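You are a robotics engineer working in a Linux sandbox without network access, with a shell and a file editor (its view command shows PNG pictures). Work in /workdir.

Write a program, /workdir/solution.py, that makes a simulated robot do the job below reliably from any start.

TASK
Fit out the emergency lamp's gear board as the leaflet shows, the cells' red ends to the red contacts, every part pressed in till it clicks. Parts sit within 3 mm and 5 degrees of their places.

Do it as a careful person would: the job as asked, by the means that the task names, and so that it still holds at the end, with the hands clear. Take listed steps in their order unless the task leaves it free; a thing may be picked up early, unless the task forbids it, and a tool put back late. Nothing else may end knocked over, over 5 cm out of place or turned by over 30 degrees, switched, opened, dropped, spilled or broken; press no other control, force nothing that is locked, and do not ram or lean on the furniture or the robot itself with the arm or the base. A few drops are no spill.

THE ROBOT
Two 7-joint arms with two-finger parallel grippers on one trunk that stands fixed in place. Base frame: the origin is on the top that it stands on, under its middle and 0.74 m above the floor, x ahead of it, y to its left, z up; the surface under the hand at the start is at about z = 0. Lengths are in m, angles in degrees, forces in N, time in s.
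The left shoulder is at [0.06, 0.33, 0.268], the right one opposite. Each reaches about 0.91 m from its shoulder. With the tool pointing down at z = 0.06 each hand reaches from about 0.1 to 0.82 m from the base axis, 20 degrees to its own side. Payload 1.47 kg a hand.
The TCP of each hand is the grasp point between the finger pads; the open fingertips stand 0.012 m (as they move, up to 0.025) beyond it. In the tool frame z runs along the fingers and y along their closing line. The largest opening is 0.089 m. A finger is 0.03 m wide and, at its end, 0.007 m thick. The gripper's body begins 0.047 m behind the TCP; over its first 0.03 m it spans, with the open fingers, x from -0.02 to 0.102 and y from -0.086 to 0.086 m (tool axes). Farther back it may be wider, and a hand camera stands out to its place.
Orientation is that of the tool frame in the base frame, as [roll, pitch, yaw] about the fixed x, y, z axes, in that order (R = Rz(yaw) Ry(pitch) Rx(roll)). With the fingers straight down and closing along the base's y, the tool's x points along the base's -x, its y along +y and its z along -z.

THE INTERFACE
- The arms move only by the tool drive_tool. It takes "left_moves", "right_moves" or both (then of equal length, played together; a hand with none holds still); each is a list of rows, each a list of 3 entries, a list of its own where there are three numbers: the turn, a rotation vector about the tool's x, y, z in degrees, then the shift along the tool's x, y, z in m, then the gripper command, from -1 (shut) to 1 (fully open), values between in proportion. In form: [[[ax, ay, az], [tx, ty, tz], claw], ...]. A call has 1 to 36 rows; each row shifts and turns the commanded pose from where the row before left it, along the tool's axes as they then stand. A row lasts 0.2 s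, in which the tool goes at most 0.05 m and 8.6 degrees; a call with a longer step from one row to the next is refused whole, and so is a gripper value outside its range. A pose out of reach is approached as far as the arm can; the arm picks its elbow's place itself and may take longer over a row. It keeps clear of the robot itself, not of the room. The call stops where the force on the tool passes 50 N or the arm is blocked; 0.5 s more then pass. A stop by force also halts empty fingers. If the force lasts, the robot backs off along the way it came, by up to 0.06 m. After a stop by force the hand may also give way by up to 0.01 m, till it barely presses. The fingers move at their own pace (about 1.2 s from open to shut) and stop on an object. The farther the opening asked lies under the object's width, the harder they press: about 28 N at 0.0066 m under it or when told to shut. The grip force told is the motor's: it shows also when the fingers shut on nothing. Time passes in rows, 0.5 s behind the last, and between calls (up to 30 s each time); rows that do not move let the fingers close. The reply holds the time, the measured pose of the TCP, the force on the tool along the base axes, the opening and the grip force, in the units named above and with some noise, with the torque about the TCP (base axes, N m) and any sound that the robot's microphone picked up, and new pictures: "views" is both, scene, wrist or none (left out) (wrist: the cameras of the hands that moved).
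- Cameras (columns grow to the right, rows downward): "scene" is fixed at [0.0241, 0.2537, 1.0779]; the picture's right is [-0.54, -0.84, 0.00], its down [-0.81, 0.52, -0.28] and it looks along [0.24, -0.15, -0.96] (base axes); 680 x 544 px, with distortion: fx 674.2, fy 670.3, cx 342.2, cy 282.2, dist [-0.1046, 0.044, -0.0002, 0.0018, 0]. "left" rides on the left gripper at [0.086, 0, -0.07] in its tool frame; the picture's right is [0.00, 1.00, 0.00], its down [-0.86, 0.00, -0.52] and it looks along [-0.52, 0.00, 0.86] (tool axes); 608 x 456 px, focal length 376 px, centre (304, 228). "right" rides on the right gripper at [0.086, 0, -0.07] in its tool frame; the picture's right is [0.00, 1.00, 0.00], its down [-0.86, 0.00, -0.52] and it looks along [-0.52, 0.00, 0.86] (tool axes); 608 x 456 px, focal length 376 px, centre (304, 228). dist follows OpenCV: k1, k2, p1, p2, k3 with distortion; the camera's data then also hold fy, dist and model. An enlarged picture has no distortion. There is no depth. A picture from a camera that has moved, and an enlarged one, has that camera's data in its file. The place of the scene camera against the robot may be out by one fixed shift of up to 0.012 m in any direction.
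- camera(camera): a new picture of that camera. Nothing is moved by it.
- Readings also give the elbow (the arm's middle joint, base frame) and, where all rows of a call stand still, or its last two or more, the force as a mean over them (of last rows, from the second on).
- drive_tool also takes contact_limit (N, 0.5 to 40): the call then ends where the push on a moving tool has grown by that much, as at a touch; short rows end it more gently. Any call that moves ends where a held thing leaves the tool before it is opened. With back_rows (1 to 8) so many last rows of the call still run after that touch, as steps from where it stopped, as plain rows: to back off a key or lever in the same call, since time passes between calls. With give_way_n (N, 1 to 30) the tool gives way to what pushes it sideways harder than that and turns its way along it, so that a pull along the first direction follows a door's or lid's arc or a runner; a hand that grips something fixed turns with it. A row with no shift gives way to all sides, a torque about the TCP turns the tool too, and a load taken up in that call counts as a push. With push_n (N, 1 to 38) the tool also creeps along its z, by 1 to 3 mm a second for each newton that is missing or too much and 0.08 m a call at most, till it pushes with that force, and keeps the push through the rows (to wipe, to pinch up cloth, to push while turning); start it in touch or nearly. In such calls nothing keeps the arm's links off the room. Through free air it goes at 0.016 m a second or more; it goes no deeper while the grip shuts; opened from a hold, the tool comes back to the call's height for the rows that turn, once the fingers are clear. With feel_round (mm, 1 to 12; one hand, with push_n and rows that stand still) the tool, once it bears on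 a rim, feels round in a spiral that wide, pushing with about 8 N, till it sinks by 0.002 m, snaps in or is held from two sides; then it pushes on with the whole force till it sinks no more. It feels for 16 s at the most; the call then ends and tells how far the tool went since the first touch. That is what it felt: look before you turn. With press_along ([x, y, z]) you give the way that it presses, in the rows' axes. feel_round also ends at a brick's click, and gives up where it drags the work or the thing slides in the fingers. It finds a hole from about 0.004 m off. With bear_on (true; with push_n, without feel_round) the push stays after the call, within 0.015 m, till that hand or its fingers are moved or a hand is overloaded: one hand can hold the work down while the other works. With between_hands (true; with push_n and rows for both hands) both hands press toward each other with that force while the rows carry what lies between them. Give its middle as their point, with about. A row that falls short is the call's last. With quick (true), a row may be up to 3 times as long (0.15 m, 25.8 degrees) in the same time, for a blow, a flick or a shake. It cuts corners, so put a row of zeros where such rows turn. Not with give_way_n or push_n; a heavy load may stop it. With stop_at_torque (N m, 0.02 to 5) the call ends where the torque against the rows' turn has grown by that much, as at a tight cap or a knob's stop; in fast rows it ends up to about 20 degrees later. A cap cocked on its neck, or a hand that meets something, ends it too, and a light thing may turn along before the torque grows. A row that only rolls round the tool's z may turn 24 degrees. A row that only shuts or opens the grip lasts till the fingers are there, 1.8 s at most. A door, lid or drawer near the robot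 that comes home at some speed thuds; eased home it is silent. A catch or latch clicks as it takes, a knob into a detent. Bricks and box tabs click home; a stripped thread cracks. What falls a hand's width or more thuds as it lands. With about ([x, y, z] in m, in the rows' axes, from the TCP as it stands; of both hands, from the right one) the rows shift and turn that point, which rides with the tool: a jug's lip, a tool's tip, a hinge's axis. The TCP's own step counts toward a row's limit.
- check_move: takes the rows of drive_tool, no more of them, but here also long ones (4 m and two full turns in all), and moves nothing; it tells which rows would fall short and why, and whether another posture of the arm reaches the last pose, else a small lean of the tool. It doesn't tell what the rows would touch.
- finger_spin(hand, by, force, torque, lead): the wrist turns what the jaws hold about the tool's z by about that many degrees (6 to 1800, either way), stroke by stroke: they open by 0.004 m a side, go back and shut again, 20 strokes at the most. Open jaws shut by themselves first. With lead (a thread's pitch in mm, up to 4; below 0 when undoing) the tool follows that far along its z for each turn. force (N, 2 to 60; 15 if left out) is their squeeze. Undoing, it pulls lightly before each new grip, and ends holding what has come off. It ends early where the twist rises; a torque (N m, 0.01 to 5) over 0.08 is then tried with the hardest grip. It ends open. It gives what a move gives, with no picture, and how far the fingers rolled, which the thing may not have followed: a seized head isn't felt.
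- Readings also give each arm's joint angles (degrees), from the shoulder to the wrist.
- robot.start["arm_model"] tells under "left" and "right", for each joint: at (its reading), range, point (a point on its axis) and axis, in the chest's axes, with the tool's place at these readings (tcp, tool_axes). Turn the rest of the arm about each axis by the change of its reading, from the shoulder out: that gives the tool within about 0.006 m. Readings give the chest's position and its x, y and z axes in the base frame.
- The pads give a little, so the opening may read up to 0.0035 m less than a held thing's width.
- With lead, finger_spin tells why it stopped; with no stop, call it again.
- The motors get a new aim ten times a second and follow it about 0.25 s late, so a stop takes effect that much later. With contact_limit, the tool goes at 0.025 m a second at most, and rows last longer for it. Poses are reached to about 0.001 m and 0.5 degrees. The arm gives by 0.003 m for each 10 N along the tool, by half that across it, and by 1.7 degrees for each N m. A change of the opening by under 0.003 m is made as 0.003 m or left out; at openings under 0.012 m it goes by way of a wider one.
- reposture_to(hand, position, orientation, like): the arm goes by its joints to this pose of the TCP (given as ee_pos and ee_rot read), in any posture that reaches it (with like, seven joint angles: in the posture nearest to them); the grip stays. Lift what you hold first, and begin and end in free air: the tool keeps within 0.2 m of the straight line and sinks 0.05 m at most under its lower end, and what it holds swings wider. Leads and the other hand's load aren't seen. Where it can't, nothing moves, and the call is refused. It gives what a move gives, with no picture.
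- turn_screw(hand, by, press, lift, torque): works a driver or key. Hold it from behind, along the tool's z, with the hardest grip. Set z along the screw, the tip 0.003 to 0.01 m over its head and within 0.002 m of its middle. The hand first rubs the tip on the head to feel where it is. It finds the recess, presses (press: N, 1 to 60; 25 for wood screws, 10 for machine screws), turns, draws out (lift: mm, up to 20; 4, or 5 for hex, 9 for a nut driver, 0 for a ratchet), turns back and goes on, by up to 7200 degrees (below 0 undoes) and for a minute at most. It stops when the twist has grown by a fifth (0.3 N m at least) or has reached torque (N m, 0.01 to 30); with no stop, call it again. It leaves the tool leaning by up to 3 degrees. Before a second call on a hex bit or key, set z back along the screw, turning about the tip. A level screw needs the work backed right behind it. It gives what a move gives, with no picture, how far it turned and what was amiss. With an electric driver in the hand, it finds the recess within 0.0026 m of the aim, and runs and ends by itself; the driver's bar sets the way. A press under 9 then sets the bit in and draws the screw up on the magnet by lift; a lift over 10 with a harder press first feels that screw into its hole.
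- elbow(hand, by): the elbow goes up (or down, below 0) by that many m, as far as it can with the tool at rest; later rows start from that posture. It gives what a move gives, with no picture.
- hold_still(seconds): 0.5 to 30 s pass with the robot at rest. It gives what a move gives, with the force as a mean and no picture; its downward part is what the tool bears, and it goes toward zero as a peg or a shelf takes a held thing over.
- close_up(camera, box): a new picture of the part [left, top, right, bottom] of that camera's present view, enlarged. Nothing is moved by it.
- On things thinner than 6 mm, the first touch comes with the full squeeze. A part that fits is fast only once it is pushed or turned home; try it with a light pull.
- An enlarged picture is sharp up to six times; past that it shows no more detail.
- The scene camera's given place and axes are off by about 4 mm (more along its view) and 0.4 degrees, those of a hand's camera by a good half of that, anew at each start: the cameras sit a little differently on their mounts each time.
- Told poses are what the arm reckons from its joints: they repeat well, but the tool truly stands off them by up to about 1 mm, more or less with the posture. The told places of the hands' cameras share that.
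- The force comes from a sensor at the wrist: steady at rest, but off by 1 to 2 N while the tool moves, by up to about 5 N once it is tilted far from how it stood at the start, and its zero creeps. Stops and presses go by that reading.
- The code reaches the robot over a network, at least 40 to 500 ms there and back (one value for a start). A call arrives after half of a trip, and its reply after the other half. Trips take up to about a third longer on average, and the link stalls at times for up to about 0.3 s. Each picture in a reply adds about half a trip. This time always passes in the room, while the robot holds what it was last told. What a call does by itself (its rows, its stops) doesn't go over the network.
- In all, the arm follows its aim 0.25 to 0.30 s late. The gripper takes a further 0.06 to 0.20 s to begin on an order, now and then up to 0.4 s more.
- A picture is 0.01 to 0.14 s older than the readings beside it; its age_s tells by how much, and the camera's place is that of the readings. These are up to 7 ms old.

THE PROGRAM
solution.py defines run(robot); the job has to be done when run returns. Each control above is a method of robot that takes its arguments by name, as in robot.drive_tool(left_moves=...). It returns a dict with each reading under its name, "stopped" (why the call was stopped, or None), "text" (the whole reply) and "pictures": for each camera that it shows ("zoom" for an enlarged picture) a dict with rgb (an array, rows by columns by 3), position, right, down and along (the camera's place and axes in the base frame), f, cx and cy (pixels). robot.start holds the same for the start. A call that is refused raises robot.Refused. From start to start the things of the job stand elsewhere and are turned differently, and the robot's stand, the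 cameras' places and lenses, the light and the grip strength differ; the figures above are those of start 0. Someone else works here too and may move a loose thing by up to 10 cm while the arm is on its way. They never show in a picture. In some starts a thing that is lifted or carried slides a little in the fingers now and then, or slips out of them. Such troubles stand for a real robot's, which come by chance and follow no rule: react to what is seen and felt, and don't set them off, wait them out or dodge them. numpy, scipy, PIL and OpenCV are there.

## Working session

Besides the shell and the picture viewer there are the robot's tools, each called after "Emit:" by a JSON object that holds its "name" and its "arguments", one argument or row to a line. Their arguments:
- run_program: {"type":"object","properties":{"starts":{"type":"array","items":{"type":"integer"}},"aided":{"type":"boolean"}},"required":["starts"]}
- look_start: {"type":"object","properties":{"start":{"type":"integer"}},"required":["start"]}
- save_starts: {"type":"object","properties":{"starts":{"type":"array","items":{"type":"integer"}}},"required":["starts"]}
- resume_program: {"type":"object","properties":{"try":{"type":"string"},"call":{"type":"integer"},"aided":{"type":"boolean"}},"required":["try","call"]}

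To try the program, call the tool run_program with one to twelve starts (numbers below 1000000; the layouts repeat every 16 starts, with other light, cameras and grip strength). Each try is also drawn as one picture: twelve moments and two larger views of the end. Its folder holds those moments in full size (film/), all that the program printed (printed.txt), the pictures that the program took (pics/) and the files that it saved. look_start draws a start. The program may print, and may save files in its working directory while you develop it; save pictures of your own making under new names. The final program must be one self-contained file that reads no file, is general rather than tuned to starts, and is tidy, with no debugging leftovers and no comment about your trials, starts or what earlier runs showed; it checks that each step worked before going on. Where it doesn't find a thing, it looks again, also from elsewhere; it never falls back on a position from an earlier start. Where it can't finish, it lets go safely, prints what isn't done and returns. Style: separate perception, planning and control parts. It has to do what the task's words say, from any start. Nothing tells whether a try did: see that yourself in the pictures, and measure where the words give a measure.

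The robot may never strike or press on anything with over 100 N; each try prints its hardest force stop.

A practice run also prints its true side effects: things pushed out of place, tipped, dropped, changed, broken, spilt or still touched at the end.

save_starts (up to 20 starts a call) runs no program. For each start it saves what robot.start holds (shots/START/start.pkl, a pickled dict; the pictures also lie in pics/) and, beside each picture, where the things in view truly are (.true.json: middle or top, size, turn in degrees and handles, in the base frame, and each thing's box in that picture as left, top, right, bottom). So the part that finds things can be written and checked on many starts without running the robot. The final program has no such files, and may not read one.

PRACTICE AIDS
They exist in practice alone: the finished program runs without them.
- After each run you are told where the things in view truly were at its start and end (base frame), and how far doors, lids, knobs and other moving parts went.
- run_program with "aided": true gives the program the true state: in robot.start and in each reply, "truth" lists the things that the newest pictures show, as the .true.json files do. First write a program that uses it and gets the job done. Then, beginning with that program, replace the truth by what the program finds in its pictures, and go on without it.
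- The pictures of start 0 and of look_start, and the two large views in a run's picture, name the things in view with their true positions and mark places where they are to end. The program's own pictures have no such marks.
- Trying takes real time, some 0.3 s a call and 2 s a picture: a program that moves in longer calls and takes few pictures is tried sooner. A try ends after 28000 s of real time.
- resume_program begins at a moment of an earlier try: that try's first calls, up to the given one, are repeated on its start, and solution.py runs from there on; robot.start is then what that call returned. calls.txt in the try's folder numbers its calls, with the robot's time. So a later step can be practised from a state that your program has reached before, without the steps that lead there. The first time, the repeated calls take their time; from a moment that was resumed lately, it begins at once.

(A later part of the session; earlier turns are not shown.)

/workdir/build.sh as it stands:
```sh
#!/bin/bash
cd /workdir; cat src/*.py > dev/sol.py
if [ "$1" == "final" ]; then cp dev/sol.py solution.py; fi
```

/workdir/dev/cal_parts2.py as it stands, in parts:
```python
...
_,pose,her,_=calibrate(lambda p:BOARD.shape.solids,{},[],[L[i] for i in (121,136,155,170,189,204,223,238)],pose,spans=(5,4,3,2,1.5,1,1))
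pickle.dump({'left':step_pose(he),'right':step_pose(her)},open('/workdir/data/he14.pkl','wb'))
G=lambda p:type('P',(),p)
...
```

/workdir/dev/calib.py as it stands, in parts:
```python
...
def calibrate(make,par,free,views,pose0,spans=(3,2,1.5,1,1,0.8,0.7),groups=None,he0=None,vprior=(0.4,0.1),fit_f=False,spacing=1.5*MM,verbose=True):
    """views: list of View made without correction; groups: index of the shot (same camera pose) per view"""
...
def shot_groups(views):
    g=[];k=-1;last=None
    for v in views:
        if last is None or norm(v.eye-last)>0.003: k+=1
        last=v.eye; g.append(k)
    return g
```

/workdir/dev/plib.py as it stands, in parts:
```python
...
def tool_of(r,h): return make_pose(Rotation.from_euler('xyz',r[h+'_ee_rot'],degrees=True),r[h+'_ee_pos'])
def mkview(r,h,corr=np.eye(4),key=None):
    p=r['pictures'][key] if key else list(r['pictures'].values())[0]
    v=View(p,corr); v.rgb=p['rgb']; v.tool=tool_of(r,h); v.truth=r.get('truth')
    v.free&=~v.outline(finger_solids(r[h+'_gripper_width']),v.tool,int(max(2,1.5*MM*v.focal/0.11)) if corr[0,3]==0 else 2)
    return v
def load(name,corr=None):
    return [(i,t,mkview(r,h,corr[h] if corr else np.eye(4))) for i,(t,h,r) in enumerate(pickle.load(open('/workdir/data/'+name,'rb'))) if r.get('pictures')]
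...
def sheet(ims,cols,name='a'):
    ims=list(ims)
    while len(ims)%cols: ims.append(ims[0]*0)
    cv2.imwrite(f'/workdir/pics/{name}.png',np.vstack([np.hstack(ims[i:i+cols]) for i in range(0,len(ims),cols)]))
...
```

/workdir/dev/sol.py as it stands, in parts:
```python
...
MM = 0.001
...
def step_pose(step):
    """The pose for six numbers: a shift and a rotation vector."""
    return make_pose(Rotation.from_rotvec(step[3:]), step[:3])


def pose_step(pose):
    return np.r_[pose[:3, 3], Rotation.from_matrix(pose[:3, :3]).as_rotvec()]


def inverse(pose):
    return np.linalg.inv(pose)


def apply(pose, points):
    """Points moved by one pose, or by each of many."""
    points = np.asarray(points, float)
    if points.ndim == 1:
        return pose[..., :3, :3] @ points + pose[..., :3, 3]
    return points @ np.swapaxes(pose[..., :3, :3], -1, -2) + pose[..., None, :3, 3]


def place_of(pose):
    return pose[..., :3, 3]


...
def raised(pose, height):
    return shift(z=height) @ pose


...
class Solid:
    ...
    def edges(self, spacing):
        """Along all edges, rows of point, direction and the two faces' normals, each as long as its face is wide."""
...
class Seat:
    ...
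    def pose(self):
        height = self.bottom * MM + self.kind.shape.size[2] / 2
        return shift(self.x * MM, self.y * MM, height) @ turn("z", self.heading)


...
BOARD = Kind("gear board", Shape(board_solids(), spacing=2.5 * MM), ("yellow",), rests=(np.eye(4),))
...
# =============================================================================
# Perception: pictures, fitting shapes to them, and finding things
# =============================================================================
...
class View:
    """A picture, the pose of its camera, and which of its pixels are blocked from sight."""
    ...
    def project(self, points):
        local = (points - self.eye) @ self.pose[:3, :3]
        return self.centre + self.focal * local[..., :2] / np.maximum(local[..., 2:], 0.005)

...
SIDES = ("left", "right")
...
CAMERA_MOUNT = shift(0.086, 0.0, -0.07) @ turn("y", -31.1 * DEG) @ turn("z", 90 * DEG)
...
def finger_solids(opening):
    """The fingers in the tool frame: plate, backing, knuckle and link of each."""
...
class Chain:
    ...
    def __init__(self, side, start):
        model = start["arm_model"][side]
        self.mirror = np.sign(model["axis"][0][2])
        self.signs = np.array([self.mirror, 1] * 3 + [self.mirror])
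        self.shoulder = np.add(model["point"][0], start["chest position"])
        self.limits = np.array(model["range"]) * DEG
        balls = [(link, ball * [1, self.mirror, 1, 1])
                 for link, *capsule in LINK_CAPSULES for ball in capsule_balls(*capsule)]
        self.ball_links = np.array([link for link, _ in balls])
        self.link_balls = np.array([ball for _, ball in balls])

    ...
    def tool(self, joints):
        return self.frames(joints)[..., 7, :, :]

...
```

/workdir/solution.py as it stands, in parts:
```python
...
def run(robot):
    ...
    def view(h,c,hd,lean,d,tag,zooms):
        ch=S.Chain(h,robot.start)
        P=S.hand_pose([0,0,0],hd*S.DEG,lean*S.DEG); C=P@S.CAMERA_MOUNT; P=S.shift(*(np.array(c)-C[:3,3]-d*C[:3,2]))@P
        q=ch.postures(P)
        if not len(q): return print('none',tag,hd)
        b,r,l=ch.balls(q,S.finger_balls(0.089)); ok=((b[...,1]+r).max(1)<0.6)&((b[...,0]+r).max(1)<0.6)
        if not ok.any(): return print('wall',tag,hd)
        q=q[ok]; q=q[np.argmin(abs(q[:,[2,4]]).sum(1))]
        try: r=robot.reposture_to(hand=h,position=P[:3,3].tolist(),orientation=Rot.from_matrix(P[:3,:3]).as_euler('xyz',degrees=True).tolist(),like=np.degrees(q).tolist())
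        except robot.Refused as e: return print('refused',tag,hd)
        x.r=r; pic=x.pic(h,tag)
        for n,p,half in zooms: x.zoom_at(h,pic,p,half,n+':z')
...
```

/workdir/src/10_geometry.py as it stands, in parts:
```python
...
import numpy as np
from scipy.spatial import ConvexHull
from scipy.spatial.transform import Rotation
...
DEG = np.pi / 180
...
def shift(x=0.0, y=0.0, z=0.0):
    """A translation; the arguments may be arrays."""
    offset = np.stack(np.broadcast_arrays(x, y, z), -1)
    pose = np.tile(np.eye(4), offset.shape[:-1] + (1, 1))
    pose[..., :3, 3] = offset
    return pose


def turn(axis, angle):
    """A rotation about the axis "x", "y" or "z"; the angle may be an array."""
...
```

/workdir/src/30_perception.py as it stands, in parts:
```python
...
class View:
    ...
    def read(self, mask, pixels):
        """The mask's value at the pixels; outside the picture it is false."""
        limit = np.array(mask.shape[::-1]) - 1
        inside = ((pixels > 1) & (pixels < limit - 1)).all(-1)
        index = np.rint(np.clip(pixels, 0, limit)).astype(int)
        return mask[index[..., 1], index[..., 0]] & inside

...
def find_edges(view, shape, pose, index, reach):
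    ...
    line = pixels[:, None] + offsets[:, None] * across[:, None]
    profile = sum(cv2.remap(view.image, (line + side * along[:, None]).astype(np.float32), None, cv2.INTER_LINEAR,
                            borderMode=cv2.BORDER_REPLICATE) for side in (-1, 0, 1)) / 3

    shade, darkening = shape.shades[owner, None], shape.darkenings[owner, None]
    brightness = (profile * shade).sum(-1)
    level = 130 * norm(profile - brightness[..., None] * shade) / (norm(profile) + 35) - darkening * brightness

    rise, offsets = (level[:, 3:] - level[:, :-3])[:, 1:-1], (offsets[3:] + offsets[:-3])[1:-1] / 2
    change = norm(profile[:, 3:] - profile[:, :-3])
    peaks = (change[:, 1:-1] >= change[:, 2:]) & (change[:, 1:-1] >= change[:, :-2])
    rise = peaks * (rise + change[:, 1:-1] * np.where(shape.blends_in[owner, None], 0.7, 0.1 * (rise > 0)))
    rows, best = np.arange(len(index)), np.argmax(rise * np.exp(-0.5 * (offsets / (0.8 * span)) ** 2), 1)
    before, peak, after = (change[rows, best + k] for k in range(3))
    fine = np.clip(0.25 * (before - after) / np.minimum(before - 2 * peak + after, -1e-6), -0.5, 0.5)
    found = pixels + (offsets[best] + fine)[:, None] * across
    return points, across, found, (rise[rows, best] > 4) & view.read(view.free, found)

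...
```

View /workdir/pics/a.png

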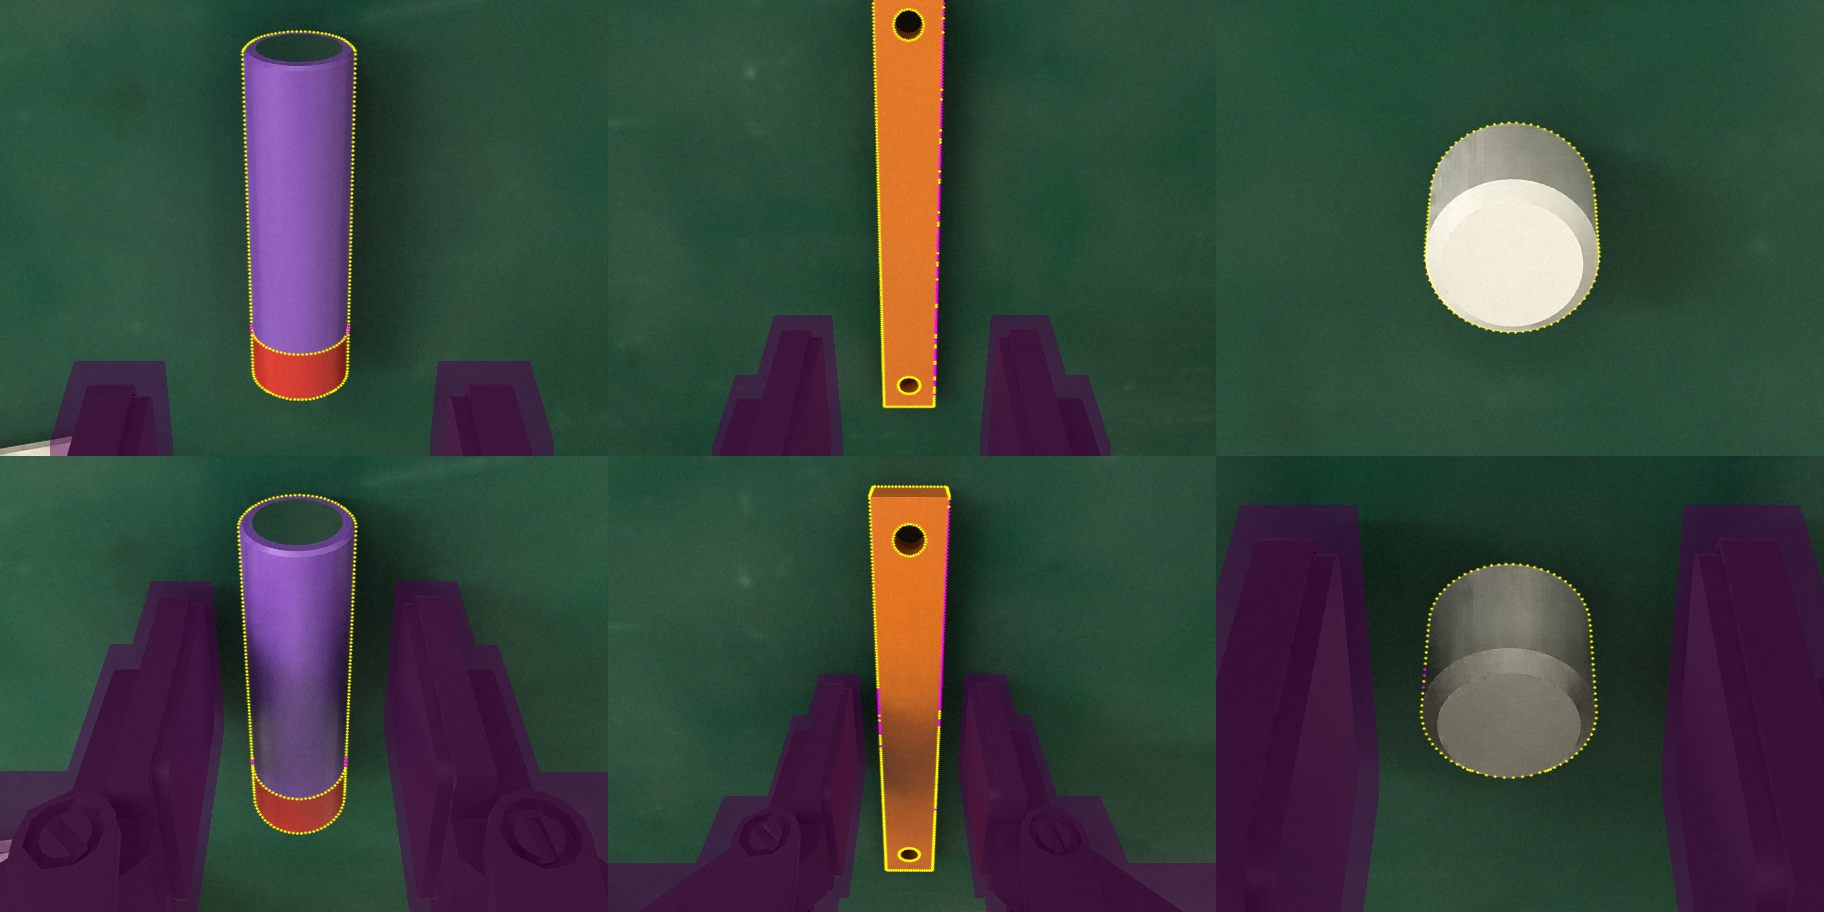

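```bash
cd /workdir; python - <<'E'
s=open('src/30_perception.py').read()
s=s.replace('''    rise, offsets = (level[:, 3:] - level[:, :-3])[:, 1:-1], (offsets[3:] + offsets[:-3])[1:-1] / 2
''','''    rise = maximum_filter1d(level[:, 3:] - level[:, :-3], 5)[:, 1:-1]
    offsets = (offsets[3:] + offsets[:-3])[1:-1] / 2
''')
open('src/30_perception.py','w').write(s)
s=open('src/10_geometry.py').read()
s=s.replace("from scipy.spatial import ConvexHull","from scipy.ndimage import maximum_filter1d\nfrom scipy.spatial import ConvexHull")
open('src/10_geometry.py','w').write(s)
E
./build.sh; python dev/cal_parts2.py; cat > /tmp/t.py <<'E'
import sys; sys.path.insert(0,'/workdir/dev')
from calib import *
V=[v for i,t,v in load('board4.pkl')]
calibrate(lambda p:BOARD.shape.solids,{},[],V,shift(.342,.062,0)@turn('z',-88.6*DEG),groups=shot_groups(V),fit_f=True,spans=(3,2,1,1))
L={i:v for i,t,v in load('phys14.pkl')}
for ids in ((18,19,33,34,52,53,67,68,86,87,101,102),(121,122,136,137,155,156,170,171,189,190,204,205,223,224,238,239)):
    V=[L[i] for i in ids]; print(V[0].focal)
    calibrate(lambda p:BOARD.shape.solids,{},[],V,shift(.38,.032,0)@turn('z',-96*DEG),groups=shot_groups(V),fit_f=True,spans=(5,4,3,2,1,1))
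E
python /tmp/t.py
```

```text
med 0.08122820592094594 n 7075 he [ 0.4142 -0.8934 -0.4794] [-0.1284 -0.0851  0.0041] df 2.119056785551204e-12 dv rms [0.0965 0.054  0.0401] [0.0254 0.0413 0.0148]
pose [380.6945  31.589   -3.2338] -96.26383448290882 0.07737273583485414

med 0.07781690491368291 n 8746 he [-0.0363  0.1348 -0.1214] [ 0.225  -0.128  -0.2124] df 6.879008792772159e-12 dv rms [0.2447 0.0385 0.1442] [0.0264 0.0249 0.0262]
pose [378.0209  33.5333  -3.1177] -96.08858888398001 0.052447198631614365

med 0.03842950482084059 n 1072 he [ 0.4142 -0.8934 -0.4794] [-0.1284 -0.0851  0.0041] df 1.035114865952427e-12 dv rms [0.0334 0.0373 0.0233] [0.0028 0.0028 0.0013]
pose [470.3907 227.048    6.2097] -11.909091416238706 0.0971854777935015
d=18.19(0.08) r=21.04(0.21) e=31.74(0.25)
med 0.034618620369166006 n 1785 he [ 0.4142 -0.8934 -0.4794] [-0.1284 -0.0851  0.0041] df -8.909690285105448e-13 dv rms [0.0361 0.0606 0.0335] [0.0048 0.0091 0.0091]
pose [471.7405 339.1748   0.0645] -3.0696403188904577 0.19480112659764767
l=128.58(0.49) w=16.35(0.07) t=5.11(0.41) d=7.14(0.05) x=55.15(0.21)
med 0.021301522014550982 n 410 he [ 0.4142 -0.8934 -0.4794] [-0.1284 -0.0851  0.0041] df 9.583443877531548e-14 dv rms [0.0356 0.0078 0.0046] [0.0008 0.0041 0.0001]
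pose [307.3321 432.1717   3.8125] -0.5197493723936766 0.31019558061587427
d=16.15(0.10) t=6.60(0.16)
med 0.08397716479215155 n 47742 he [1.3948 0.0876 3.8723] [ 0.1876 -0.1995  0.2439] df -0.0034937192102838933 dv rms [0.1613 0.1061 0.1747] [0.0225 0.0319 0.0216]
pose [342.224   61.9629   0.1101] -88.63672598628035 0.10985203033021622

376.4
med 0.07729398259852027 n 12000 he [ 0.4121 -1.0906 -0.5048] [-0.1373 -0.1157 -0.0085] df -0.0009077431874781347 dv rms [0.1862 0.1708 0.1122] [0.0248 0.054  0.022 ]
pose [380.4448  31.5399  -3.1421] -96.2600127212085 0.09119147953835031

376.4
med 0.07459231545915514 n 12272 he [-0.0529  0.1716 -0.346 ] [ 0.1985 -0.1369 -0.1755] df 0.0005494495625833168 dv rms [0.2108 0.043  0.1417] [0.0278 0.0292 0.0336]
pose [378.0921  33.5571  -2.9568] -96.12826582904222 0.06712151736205253
```

```bash
cd /workdir; cat > /tmp/t.py <<'E'
import sys; sys.path.insert(0,'/workdir/dev')
from calib import *
he=pickle.load(open('/workdir/data/he14.pkl','rb'))
L=pickle.load(open('/workdir/data/phys14.pkl','rb'))
ims=[]
for i,h in ((77,'left'),(146,'right')):
  for dz in (0,0.0031):
    t,_,r=L[i]; v=mkview(r,h,he[h]); v.pose=raised(v.pose,dz); v.eye=place_of(v.pose)
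    im=np.clip((v.rgb[:,:,::-1]/255.)**0.5*255,0,255).astype(np.uint8).copy()
    for s in finger_solids(r[h+'_gripper_width'])[0::4]+finger_solids(r[h+'_gripper_width'])[1::4]:
        for u in v.project(apply(v.tool,s.edges(0.5*MM)[:,0])): cv2.circle(im,(int(u[0]*16),int(u[1]*16)),8,(0,255,255),-1,cv2.LINE_AA,4)
    ims.append(im)
sheet(ims,2)
E
python /tmp/t.py
```

```text
(no output)
```

View /workdir/pics/a.png

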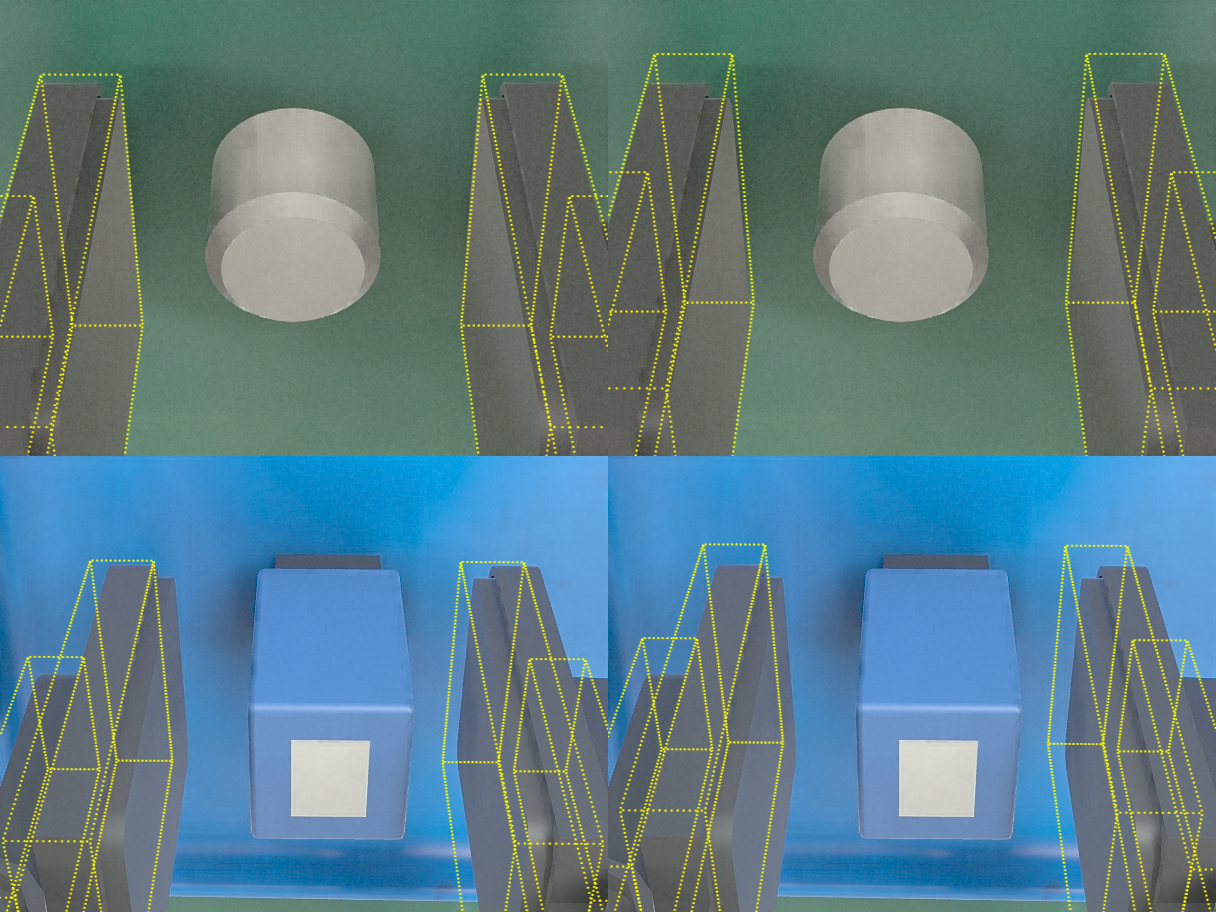

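```bash
cd /workdir; cat > /tmp/t.py <<'E'
import sys; sys.path.insert(0,'/workdir/dev')
from calib import *
ims=[]
for name,i,h,he in (('board4',3,'left',[1.39,0,2.75,.145,-.2,.245]),('tray6',40,'right',[-1.38,-.23,-.13,-.04,-.07,.05]),('phys14',33,'left',[.41,-.9,-.48,-.13,-.09,0]),('phys14',136,'right',[0,.13,-.12,.22,-.13,-.21])):
    L=pickle.load(open(f'/workdir/data/{name}.pkl','rb'))
    t,_,r=L[i]; v=mkview(r,h,step_pose(np.array(he)*([MM]*3+[DEG]*3)))
    print(name,r[h+'_gripper_width'],r[h+'_ee_pos'],r.get('chest position'),apply(inverse(v.tool),np.array(r['pictures'][h]['position'])))
    im=np.clip((v.rgb[:,:,::-1]/255.)**0.5*255,0,255).astype(np.uint8).copy(); im=cv2.resize(im,None,fx=3,fy=3,interpolation=cv2.INTER_CUBIC)
    for s in finger_solids(r[h+'_gripper_width'])[0::4]+finger_solids(r[h+'_gripper_width'])[1::4]:
        for u in (v.project(apply(v.tool,s.edges(1*MM)[:,0]))+.5)*3-.5: cv2.circle(im,(int(u[0]*16),int(u[1]*16)),12,(0,255,255),-1,cv2.LINE_AA,4)
    ims.append(im[750:1130])
sheet(ims,1)
E
python /tmp/t.py; grep -n "fingers.pkl" -r runs/*/solution.py 2>/dev/null | head; ls runs
```

```text
board4 0.0888 [0.298, 0.0608, 0.154] [0.0001, 0.0, 0.268] [ 0.0849  0.0009 -0.0704]
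tray6 0.0888 [0.3689, 0.1328, 0.1658] [-0.0, 0.0001, 0.2679] [ 0.0862  0.0009 -0.0704]
phys14 0.0248 [0.3873, 0.1069, 0.1225] [-0.0001, -0.0, 0.2679] [ 0.0858  0.0015 -0.0708]
phys14 0.0309 [0.4225, 0.0145, 0.124] [-0.0001, -0.0, 0.2679] [ 0.0849  0.0009 -0.071 ]
runs/014_start14/solution.py:14:    x.save('fingers.pkl')
runs/015_start14/solution.py:13:    x.save('fingers.pkl')
002_start4
003_start4
004_start4
005_start4
006_start4
007_start4
009_start14
010_start14
011_start14
012_start14
013_start14
014_start14
015_start14
016_start6
```

View /workdir/pics/a.png

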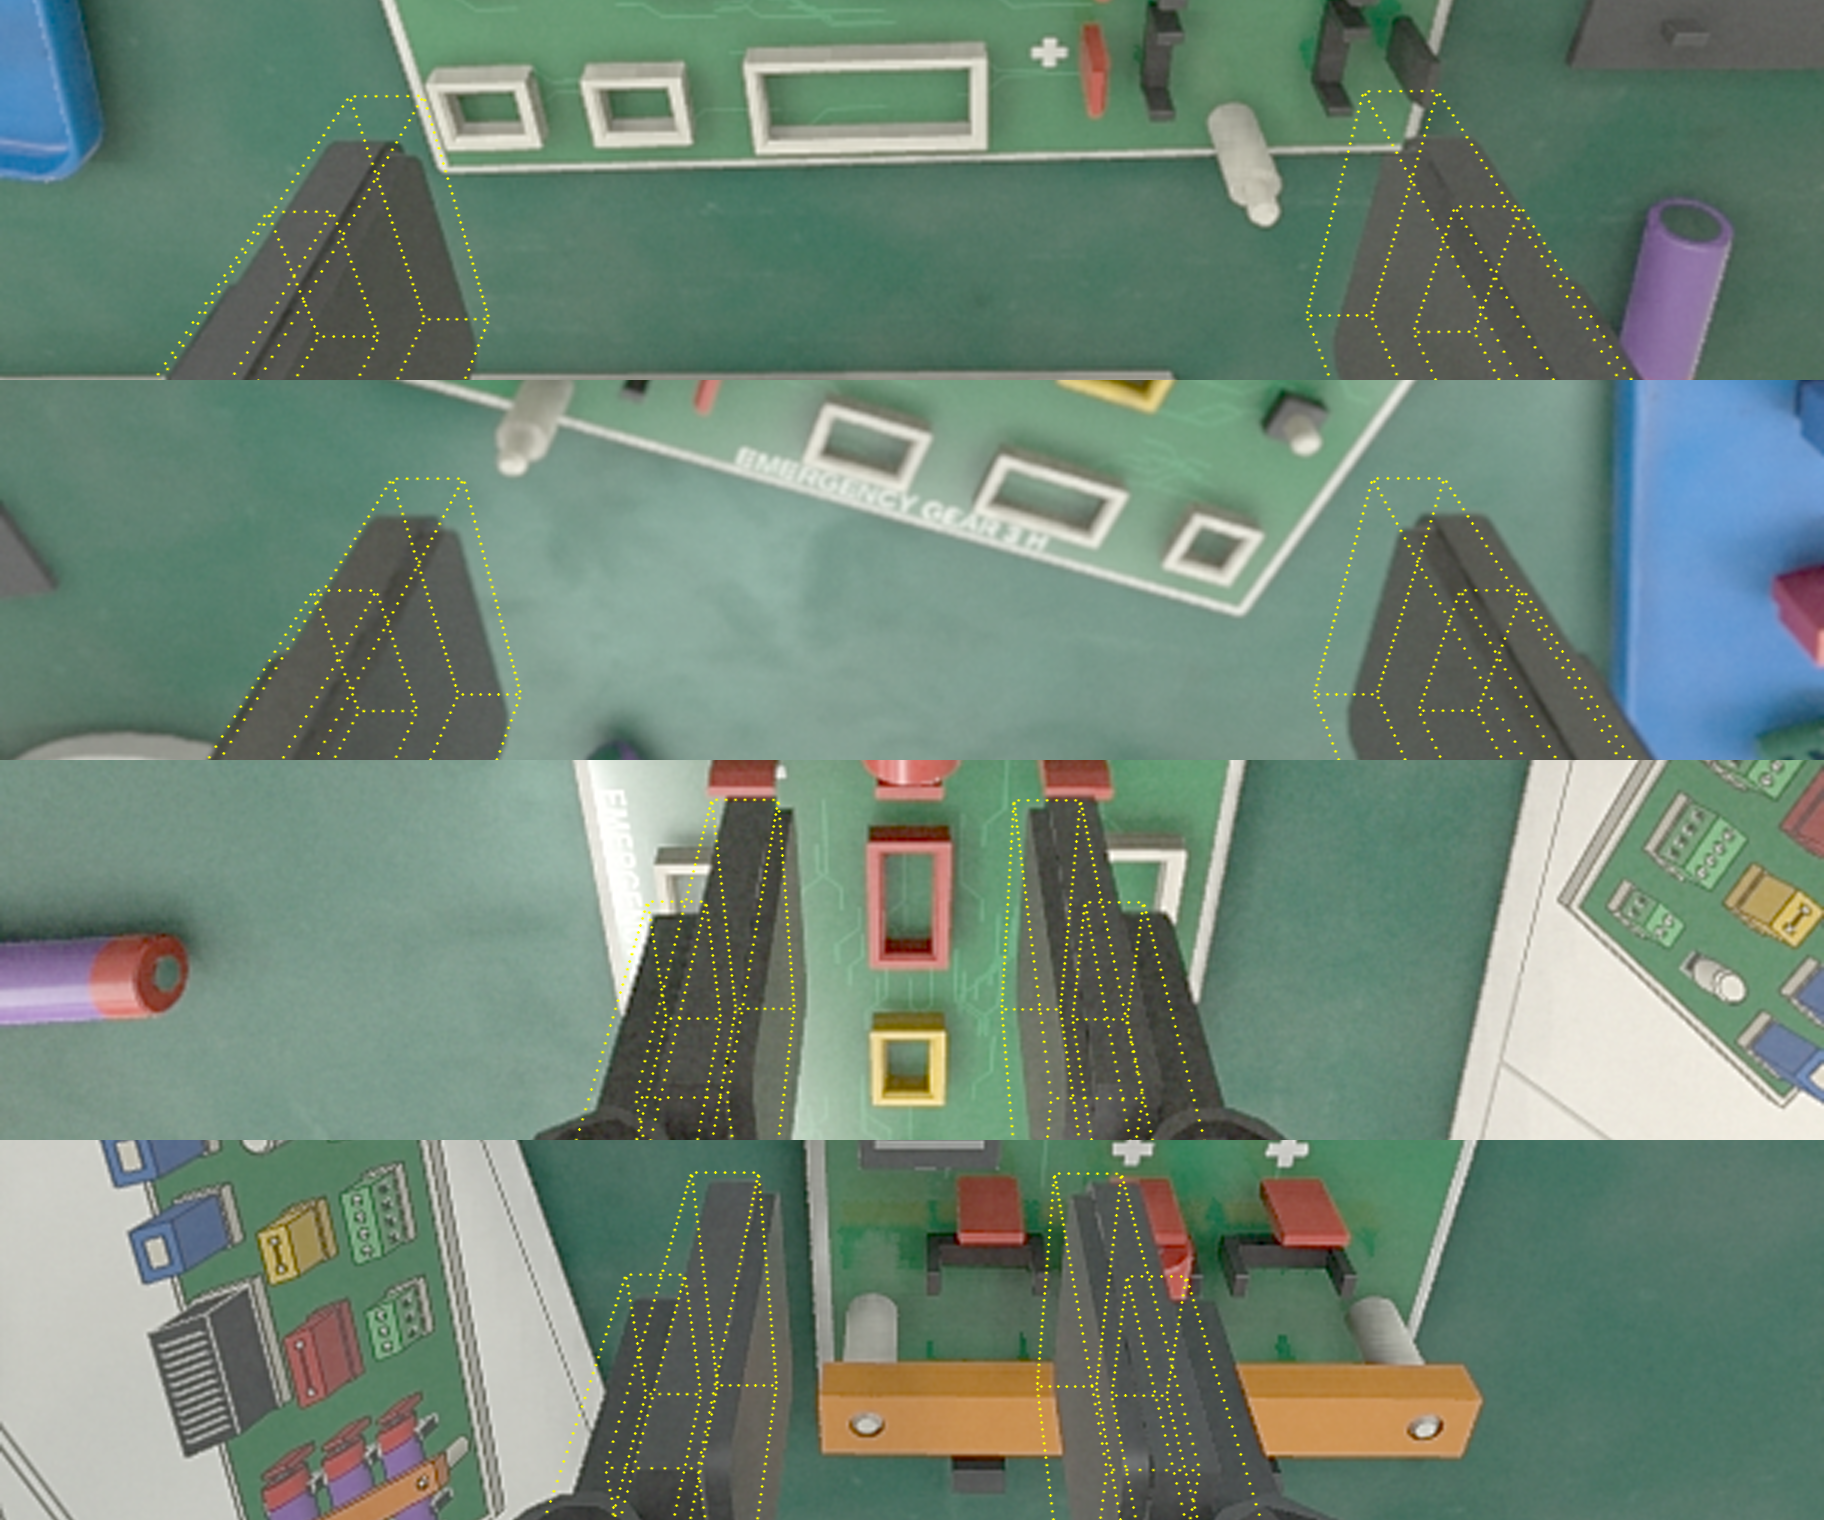

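```bash
cd /workdir; cat > /tmp/t.py <<'E'
import sys; sys.path.insert(0,'/workdir/dev')
from calib import *
for s in range(0,8):
    d=pickle.load(open(f'/workdir/shots/{s}/start.pkl','rb'))
    for h in SIDES:
        v=View(d['pictures'][h]); st=pose_step(inverse(CAMERA_MOUNT)@inverse(tool_of(d,h))@v.pose); print(s,h,(st[:3]/MM).round(2),(st[3:]/DEG).round(2),v.focal,v.centre,d[h+'_ee_pos'])
for name in ('board4','phys14','fingers'):
    L=pickle.load(open(f'/workdir/data/{name}.pkl','rb'))
    for i,(t,h,r) in enumerate(L[:60]):
        if r.get('pictures'):
            v=mkview(r,h)
            if v.focal<400 or name=='fingers':
                st=pose_step(inverse(CAMERA_MOUNT)@inverse(v.tool)@v.pose); print(name,i,t,h,(st[:3]/MM).round(2),(st[3:]/DEG).round(2),r[h+'_gripper_width'])
E
python /tmp/t.py; cat runs/015_start14/solution.py;  cat runs/015_start14/printed.txt | cut -c1-200 | tail -20; python - <<'E'
import pickle
d=pickle.load(open('/workdir/shots/0/start.pkl','rb')); print({k:(v if k!='rgb' else v.shape) for k,v in d['pictures']['left'].items()})
E
```

```text
0 left [0.6  1.15 0.22] [ 0.08 -0.   -0.13] 376.4 [303.5 227.5] [0.4089, 0.3354, 0.2935]
0 right [ 0.21 -0.21 -0.77] [ 0.02  0.01 -0.05] 376.4 [303.5 227.5] [0.3895, -0.0375, 0.3111]
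1 left [-0.3   1.58  0.48] [-0.06  0.03  0.01] 376.4 [303.5 227.5] [0.3605, 0.2904, 0.3483]
1 right [ 0.75 -0.14 -0.55] [-0.08  0.07 -0.03] 376.4 [303.5 227.5] [0.4619, -0.0293, 0.3047]
2 left [ 1.23 -0.13 -0.55] [ 0.03 -0.08  0.02] 376.4 [303.5 227.5] [0.4229, 0.1875, 0.2993]
2 right [-1.    0.22 -0.57] [ 0.03 -0.1   0.  ] 376.4 [303.5 227.5] [0.3526, -0.1705, 0.3287]
3 left [0.7  0.96 0.35] [-0.16  0.1  -0.01] 376.4 [303.5 227.5] [0.4619, -0.0199, 0.3344]
3 right [-0.5   0.14 -0.62] [-0.13  0.1   0.04] 376.4 [303.5 227.5] [0.1167, -0.7263, 0.3463]
4 left [0.75 0.97 0.18] [-0.1   0.03  0.03] 376.4 [303.5 227.5] [0.421, 0.1936, 0.3082]
4 right [-0.5   0.02 -0.81] [-0.06 -0.07  0.03] 376.4 [303.5 227.5] [0.4277, -0.243, 0.2731]
5 left [ 1.2   0.56 -0.3 ] [ 0.03 -0.08  0.08] 376.4 [303.5 227.5] [0.4627, 0.0108, 0.34]
5 right [-1.    0.41 -0.1 ] [-0.04 -0.04  0.13] 376.4 [303.5 227.5] [0.1061, -0.7279, 0.2537]
6 left [ 0.88 -0.52 -0.72] [ 0.04 -0.03 -0.04] 376.4 [303.5 227.5] [0.4089, 0.2163, 0.3295]
6 right [-0.95  0.93  0.15] [-0.05  0.02 -0.08] 376.4 [303.5 227.5] [0.435, -0.1569, 0.2523]
7 left [0.8  0.93 0.21] [-0.09 -0.05 -0.01] 376.4 [303.5 227.5] [0.4423, 0.137, 0.2528]
7 right [-0.2  -0.24 -0.96] [-0.09 -0.02  0.04] 376.4 [303.5 227.5] [0.5249, -0.3522, 0.2419]
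board4 3 board left [0.86 1.18 0.25] [-0.11  0.    0.07] 0.0888
board4 9 board left [ 1.23  1.54 -0.28] [-0.11 -0.03  0.01] 0.0888
board4 15 board left [0.22 1.31 0.5 ] [-0.06 -0.04  0.04] 0.0888
board4 18 board left [-0.75  1.35  0.05] [ 0.01 -0.1  -0.01] 0.0888
board4 24 board left [-0.55  1.2  -0.29] [-0.05 -0.07  0.08] 0.0888
board4 30 board left [-1.31  0.65  0.22] [ 0.02 -0.02  0.05] 0.0888
board4 33 board left [-0.75 -0.03 -0.78] [ 0.01 -0.08  0.03] 0.0888
board4 39 board left [-0.84 -0.41 -0.29] [0.03 0.03 0.06] 0.0888
board4 45 board left [-0.09 -0.18 -0.87] [0.04 0.02 0.06] 0.0888
board4 48 board left [ 0.67 -0.08 -0.69] [-0.02 -0.    0.1 ] 0.0888
board4 54 board left [ 0.73 -0.16 -0.89] [-0.02  0.04  0.08] 0.0888
phys14 3 battery cell:above left [0.02 1.63 0.34] [-0.07 -0.05 -0.02] 0.034
phys14 8 battery cell:at left [0.04 1.61 0.56] [-0.06 -0.02 -0.03] 0.034
phys14 12 battery cell:held left [-0.25  1.54  0.52] [-0.13  0.01 -0.01] 0.0181
phys14 18 battery cell:hover left [ 1.12  0.5  -0.05] [-0.09  0.    0.  ] 0.0181
phys14 21 battery cell:touch left [ 1.41  0.72 -0.21] [-0.06  0.02  0.  ] 0.0181
phys14 28 battery cell:in left [ 1.09  0.73 -0.55] [-0.03  0.03  0.03] 0.0181
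phys14 33 battery cell:after left [ 1.46  0.62 -0.55] [-0.06 -0.01 -0.05] 0.0248
phys14 37 cell clamp bar:above left [-0.01  1.44  0.4 ] [-0.13 -0.09  0.01] 0.0315
phys14 42 cell clamp bar:at left [-0.3   1.12  0.38] [-0.08 -0.    0.  ] 0.0315
phys14 46 cell clamp bar:held left [-0.07  1.76  0.42] [-0.09 -0.07 -0.03] 0.016
phys14 52 cell clamp bar:hover left [-0.28  1.77  0.49] [-0.1  -0.02 -0.05] 0.016
phys14 55 cell clamp bar:touch left [-0.3   1.6   0.38] [-0.1  -0.03 -0.02] 0.016
fingers 4 w left [0.97 0.62 0.81] [-0.04 -0.04  0.01] 0.0888
fingers 5 wz left [0.97 0.62 0.81] [-0.04 -0.04  0.01] 0.0888
fingers 7 w left [0.97 0.62 0.81] [-0.04 -0.04  0.01] 0.0888
fingers 8 wz left [0.97 0.62 0.81] [-0.04 -0.04  0.01] 0.0888
fingers 10 w left [0.97 0.62 0.81] [-0.04 -0.04  0.01] 0.0888
fingers 11 wz left [0.97 0.62 0.81] [-0.04 -0.04  0.01] 0.0888
fingers 14 w left [0.97 0.62 0.81] [-0.04 -0.04  0.01] 0.0888
fingers 15 wz left [0.97 0.62 0.81] [-0.04 -0.04  0.01] 0.0888
fingers 17 w left [0.97 0.62 0.81] [-0.04 -0.04  0.01] 0.0888
fingers 18 wz left [0.97 0.62 0.81] [-0.04 -0.04  0.01] 0.0888
fingers 20 w left [0.97 0.62 0.81] [-0.04 -0.04  0.01] 0.0888
fingers 21 wz left [0.97 0.62 0.81] [-0.04 -0.04  0.01] 0.0888
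import sys; sys.path.insert(0,'/workdir/dev')
from xlib import *
def run(robot):
    x=X(robot)
    p=np.array([0.36,-0.1,0.27])
    rep(x,'right',p,down(120))
    x.note('r',robot.reposture_to(hand='left',position=[0.312,-0.017,0.307],orientation=[180,59,120],like=[66.6,-37.6,-13,167,5,-9,166]),'left')
    for yaw in (120,30):
        rep(x,'right',p,down(yaw))
        for w in (0.018,0.0,0.07):
            x.grip('right',w/0.0444-1)
            pic=x.pic('left','w'); x.zoom_at('left',pic,p+[0,0,0.015],0.075,'wz')
    x.save('fingers.pkl')
  want [ 0.36 -0.1   0.27] [ 35.7 -19.1   1.5 129.2   0.5  69.9  97. ] dq 239.0 dt 5.6
rep right 5.6 [0.3599, -0.1003, 0.2698] [180.0, 0.1, -60.2] F [0.1, -0.1, -0.1] w 0.0888 0.1 q [39.1, -19.2, -1.5, 129.4, -0.4, 69.8, 98.0] None {}
r left 12.8 [0.3118, -0.017, 0.307] [179.8, 59.2, 120.0] F [-0.2, 0.8, 0.0] w 0.0888 0.0 q [68.2, -37.3, -10.0, 166.5, 21.3, -9.6, 153.9] None {}
  want [ 0.36 -0.1   0.27] [ 35.7 -19.1   1.5 129.2   0.5  69.9  97. ] dq 3.0 dt 1.1
rep right 13.9 [0.3598, -0.1002, 0.2699] [-180.0, 0.1, -60.1] F [0.0, 0.0, -0.2] w 0.0888 0.0 q [39.1, -19.2, -1.5, 129.4, -0.4, 69.8, 97.9] None {}
grip right 16.0 [0.3598, -0.1003, 0.2698] [-180.0, 0.1, -60.1] F [0.1, -0.2, 0.0] w 0.0181 0.2 q [39.1, -19.2, -1.5, 129.4, -0.4, 69.7, 97.9] None {"right joints allow a turn about the tool's z of": [
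grip right 18.5 [0.3599, -0.1003, 0.2698] [-179.9, 0.1, -60.1] F [0.1, -0.2, 0.0] w 0.0 21.4 q [39.1, -19.2, -1.5, 129.4, -0.4, 69.7, 97.9] None {"right joints allow a turn about the tool's z of": [80
grip right 21.5 [0.3599, -0.1003, 0.2697] [-179.9, 0.1, -60.1] F [-0.2, -0.1, 0.1] w 0.0699 0.0 q [39.1, -19.2, -1.5, 129.4, -0.4, 69.7, 97.9] None {"right joints allow a turn about the tool's z of": 
  want [ 0.36 -0.1   0.27] [  35.7  -19.1    1.5  129.2    0.5   69.9 -173. ] dq 271.0 dt 7.4
rep right 28.9 [0.3599, -0.0996, 0.2698] [179.9, 0.0, -150.1] F [0.0, -0.1, -0.2] w 0.0699 0.1 q [37.0, -19.1, 0.4, 129.2, 0.2, 69.8, -172.5] None {}
grip right 30.7 [0.36, -0.0996, 0.2698] [179.9, 0.0, -150.2] F [0.0, -0.2, -0.1] w 0.0181 0.0 q [37.0, -19.0, 0.4, 129.2, 0.2, 69.8, -172.5] None {"right joints allow a turn about the tool's z of": [3
grip right 33.2 [0.36, -0.0996, 0.2698] [179.9, 0.0, -150.2] F [0.0, -0.1, 0.0] w 0.0 21.5 q [37.0, -19.0, 0.4, 129.2, 0.2, 69.8, -172.5] None {"right joints allow a turn about the tool's z of": [360.
grip right 36.4 [0.36, -0.0996, 0.2697] [179.9, 0.0, -150.2] F [0.1, -0.4, 0.0] w 0.0695 0.0 q [37.0, -19.0, 0.4, 129.3, 0.2, 69.8, -172.5] None {"right joints allow a turn about the tool's z of": [36
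{'position': array([0.324 , 0.3363, 0.3639]), 'right': array([ 0.0015,  1.    , -0.0012]), 'down': array([ 8.570e-01, -7.000e-04,  5.154e-01]), 'along': array([ 0.5154, -0.0018, -0.857 ]), 'f': 376.4, 'cx': 304.0, 'cy': 228.0, 'age_s': 0.028, 'rgb': (456, 608, 3)}
```

```bash
cd /workdir; cat > /tmp/t.py <<'E'
import sys; sys.path.insert(0,'/workdir/dev')
from calib import *
for name in ('board4','tray6','phys14'):
    L=pickle.load(open(f'/workdir/data/{name}.pkl','rb'))
    for hh in SIDES:
        A=[];b=[];Rr=[]
        for i,(t,h,r) in enumerate(L):
            if r.get('pictures') and h==hh:
                v=mkview(r,h)
                if v.focal<400:
                    N=v.tool@CAMERA_MOUNT; A.append(np.c_[np.eye(3),v.tool[:3,:3]]); b.append((v.eye-place_of(N))/MM); Rr.append(Rotation.from_matrix(v.pose[:3,:3]@N[:3,:3].T).as_rotvec()/DEG)
        if len(A)>2:
            x=np.linalg.lstsq(np.vstack(A+[np.eye(6)*.1]),np.r_[np.ravel(b),np.zeros(6)],rcond=None)[0]
            print(name,hh,len(A),'world',x[:3].round(2),'tool',x[3:].round(2),'res',(np.array(b)-np.array(A)@x).std(0).round(2),'rot',np.mean(Rr,0).round(3),np.std(Rr,0).round(3))
for use in (0,1):
    V=[v for i,t,v in load('board4.pkl')]
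    if use:
        for v in V: v.pose=v.tool@CAMERA_MOUNT; v.eye=place_of(v.pose)
    calibrate(lambda p:BOARD.shape.solids,{},[],V,shift(.342,.062,0)@turn('z',-88.6*DEG),groups=shot_groups(V),spans=(3,2,1,1))
    V=[v for i,t,v in load('tray6.pkl') if t=='board']
    if use:
        for v in V: v.pose=v.tool@CAMERA_MOUNT; v.eye=place_of(v.pose)
    calibrate(lambda p:BOARD.shape.solids,{},[],V,shift(.327,.125,0)@turn('z',-100*DEG),spans=(4,3,2,1,1))
E
python /tmp/t.py; cat runs/002_start4/printed.txt | tail -5 | cut -c1-300; ls runs/016_start6 runs/016_start6/pics | head -30; cat runs/016_start6/pics/00*right.json | head -50
```

```text
board4 left 11 world [0.74 0.89 0.15] tool [-0.37  0.05 -0.33] res [0.14 0.15 0.16] rot [ 0.003 -0.062 -0.052] [0.03  0.033 0.021]
tray6 right 8 world [ 0.69 -0.77  0.48] tool [-0.32  0.01  0.04] res [0.09 0.1  0.19] rot [-0.009  0.069  0.022] [0.024 0.056 0.059]
phys14 left 21 world [ 1.34 -0.28  0.23] tool [-0.25 -0.1  -0.29] res [0.18 0.19 0.18] rot [-0.042 -0.07  -0.002] [0.037 0.045 0.022]
phys14 right 28 world [-1.56  0.15  0.47] tool [-0.91 -0.7  -0.01] res [0.21 0.17 0.22] rot [-0.017 -0.042 -0.021] [0.039 0.046 0.025]
med 0.0849404292853286 n 47724 he [ 1.4005 -0.0006  3.0135] [ 0.1573 -0.2002  0.2424] df -1.3437294273278897e-10 dv rms [0.1657 0.1017 0.1416] [0.0279 0.0307 0.0222]
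pose [342.2279  61.9847   0.1631] -88.63686445838529 0.11254775957878285

med 0.17359722699811622 n 7029 he [-1.3914 -0.2319 -0.1324] [-0.0387 -0.0712  0.0506] df 6.493673559696262e-12 dv rms [0.1464 0.1674 0.0193] [0.0224 0.0355 0.0032]
pose [326.2613 123.6619   0.3485] -100.29290539323546 0.2289506992241787

med 0.08479768756517779 n 47724 he [1.4842 0.5243 2.8913] [ 0.1345 -0.2282  0.3165] df -1.4302417130007406e-10 dv rms [0.2116 0.1663 0.1414] [0.0289 0.0374 0.0318]
pose [341.2538  61.0744   0.0654] -88.66364683472902 0.06307241451207884

med 0.17340926596158646 n 7028 he [-1.321   0.0488  0.0352] [-0.0654 -0.0835  0.0383] df 6.5754384686558115e-12 dv rms [0.1211 0.1452 0.106 ] [0.0377 0.0343 0.0313]
pose [325.8665 124.5722  -0.2548] -100.29063979075492 0.13993504332084572

right_joint angles: [69.9, -52.7, -53.0, 164.1, -45.0, 62.8, -124.3]
right_elbow: [0.026, -0.545, 0.471]
left joints allow a turn about the tool's z of: [40.0, -310.0]
chest position: [0.0001, 0.0, 0.268]
chest axes: [[1.0, 0.0, 0.0], [0.0, 1.0, 0.0], [0.0, 0.0, 1.0]]
runs/016_start6:
calls.txt
film
film.png
pics
printed.txt
solution.py

runs/016_start6/pics:
000_left.json
000_left.png
000_right.json
000_right.png
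000_scene.json
000_scene.png
002_left.json
002_left.png
003_zoom.json
003_zoom.png
005_left.json
005_left.png
006_zoom.json
006_zoom.png
010_right.json
010_right.png
011_zoom.json
011_zoom.png
012_zoom.json
012_zoom.png
013_zoom.json
{"position": [0.35, -0.1577, 0.3228], "right": [0.0004, 1.0, -0.0005], "down": [0.8567, -0.0001, 0.5157], "along": [0.5157, -0.0006, -0.8567], "f": 376.4, "cx": 304.0, "cy": 228.0, "age_s": 0.023}
```

```bash
cd /workdir; cat > /tmp/t.py <<'E'
import sys; sys.path.insert(0,'/workdir/dev')
from calib import *
ims=[]
for s in (0,1,2,4,6,7,8,9,10,14,12,13):
    d=pickle.load(open(f'/workdir/shots/{s}/start.pkl','rb'))
    for h in SIDES:
        v=mkview(d,h,key=h); v.pose=v.tool@CAMERA_MOUNT; v.eye=place_of(v.pose)
        im=np.clip((v.rgb[:,:,::-1]/255.)**0.5*255,0,255).astype(np.uint8).copy(); im=cv2.resize(im,None,fx=3,fy=3,interpolation=cv2.INTER_CUBIC)
        for so in finger_solids(d[h+'_gripper_width'])[0::4]:
            for u in (v.project(apply(v.tool@shift(z=-0.0035),so.edges(1*MM)[:,0]))+.5)*3-.5: cv2.circle(im,(int(u[0]*16),int(u[1]*16)),12,(0,255,255),-1,cv2.LINE_AA,4)
        im=np.hstack([im[830:1030,300:530],im[830:1030,1290:1520]]); cv2.putText(im,f'{s}{h[0]}',(200,20),0,0.7,(0,0,255),2); ims.append(im)
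sheet(ims,4)
E
python /tmp/t.py
```

```text
(no output)
```

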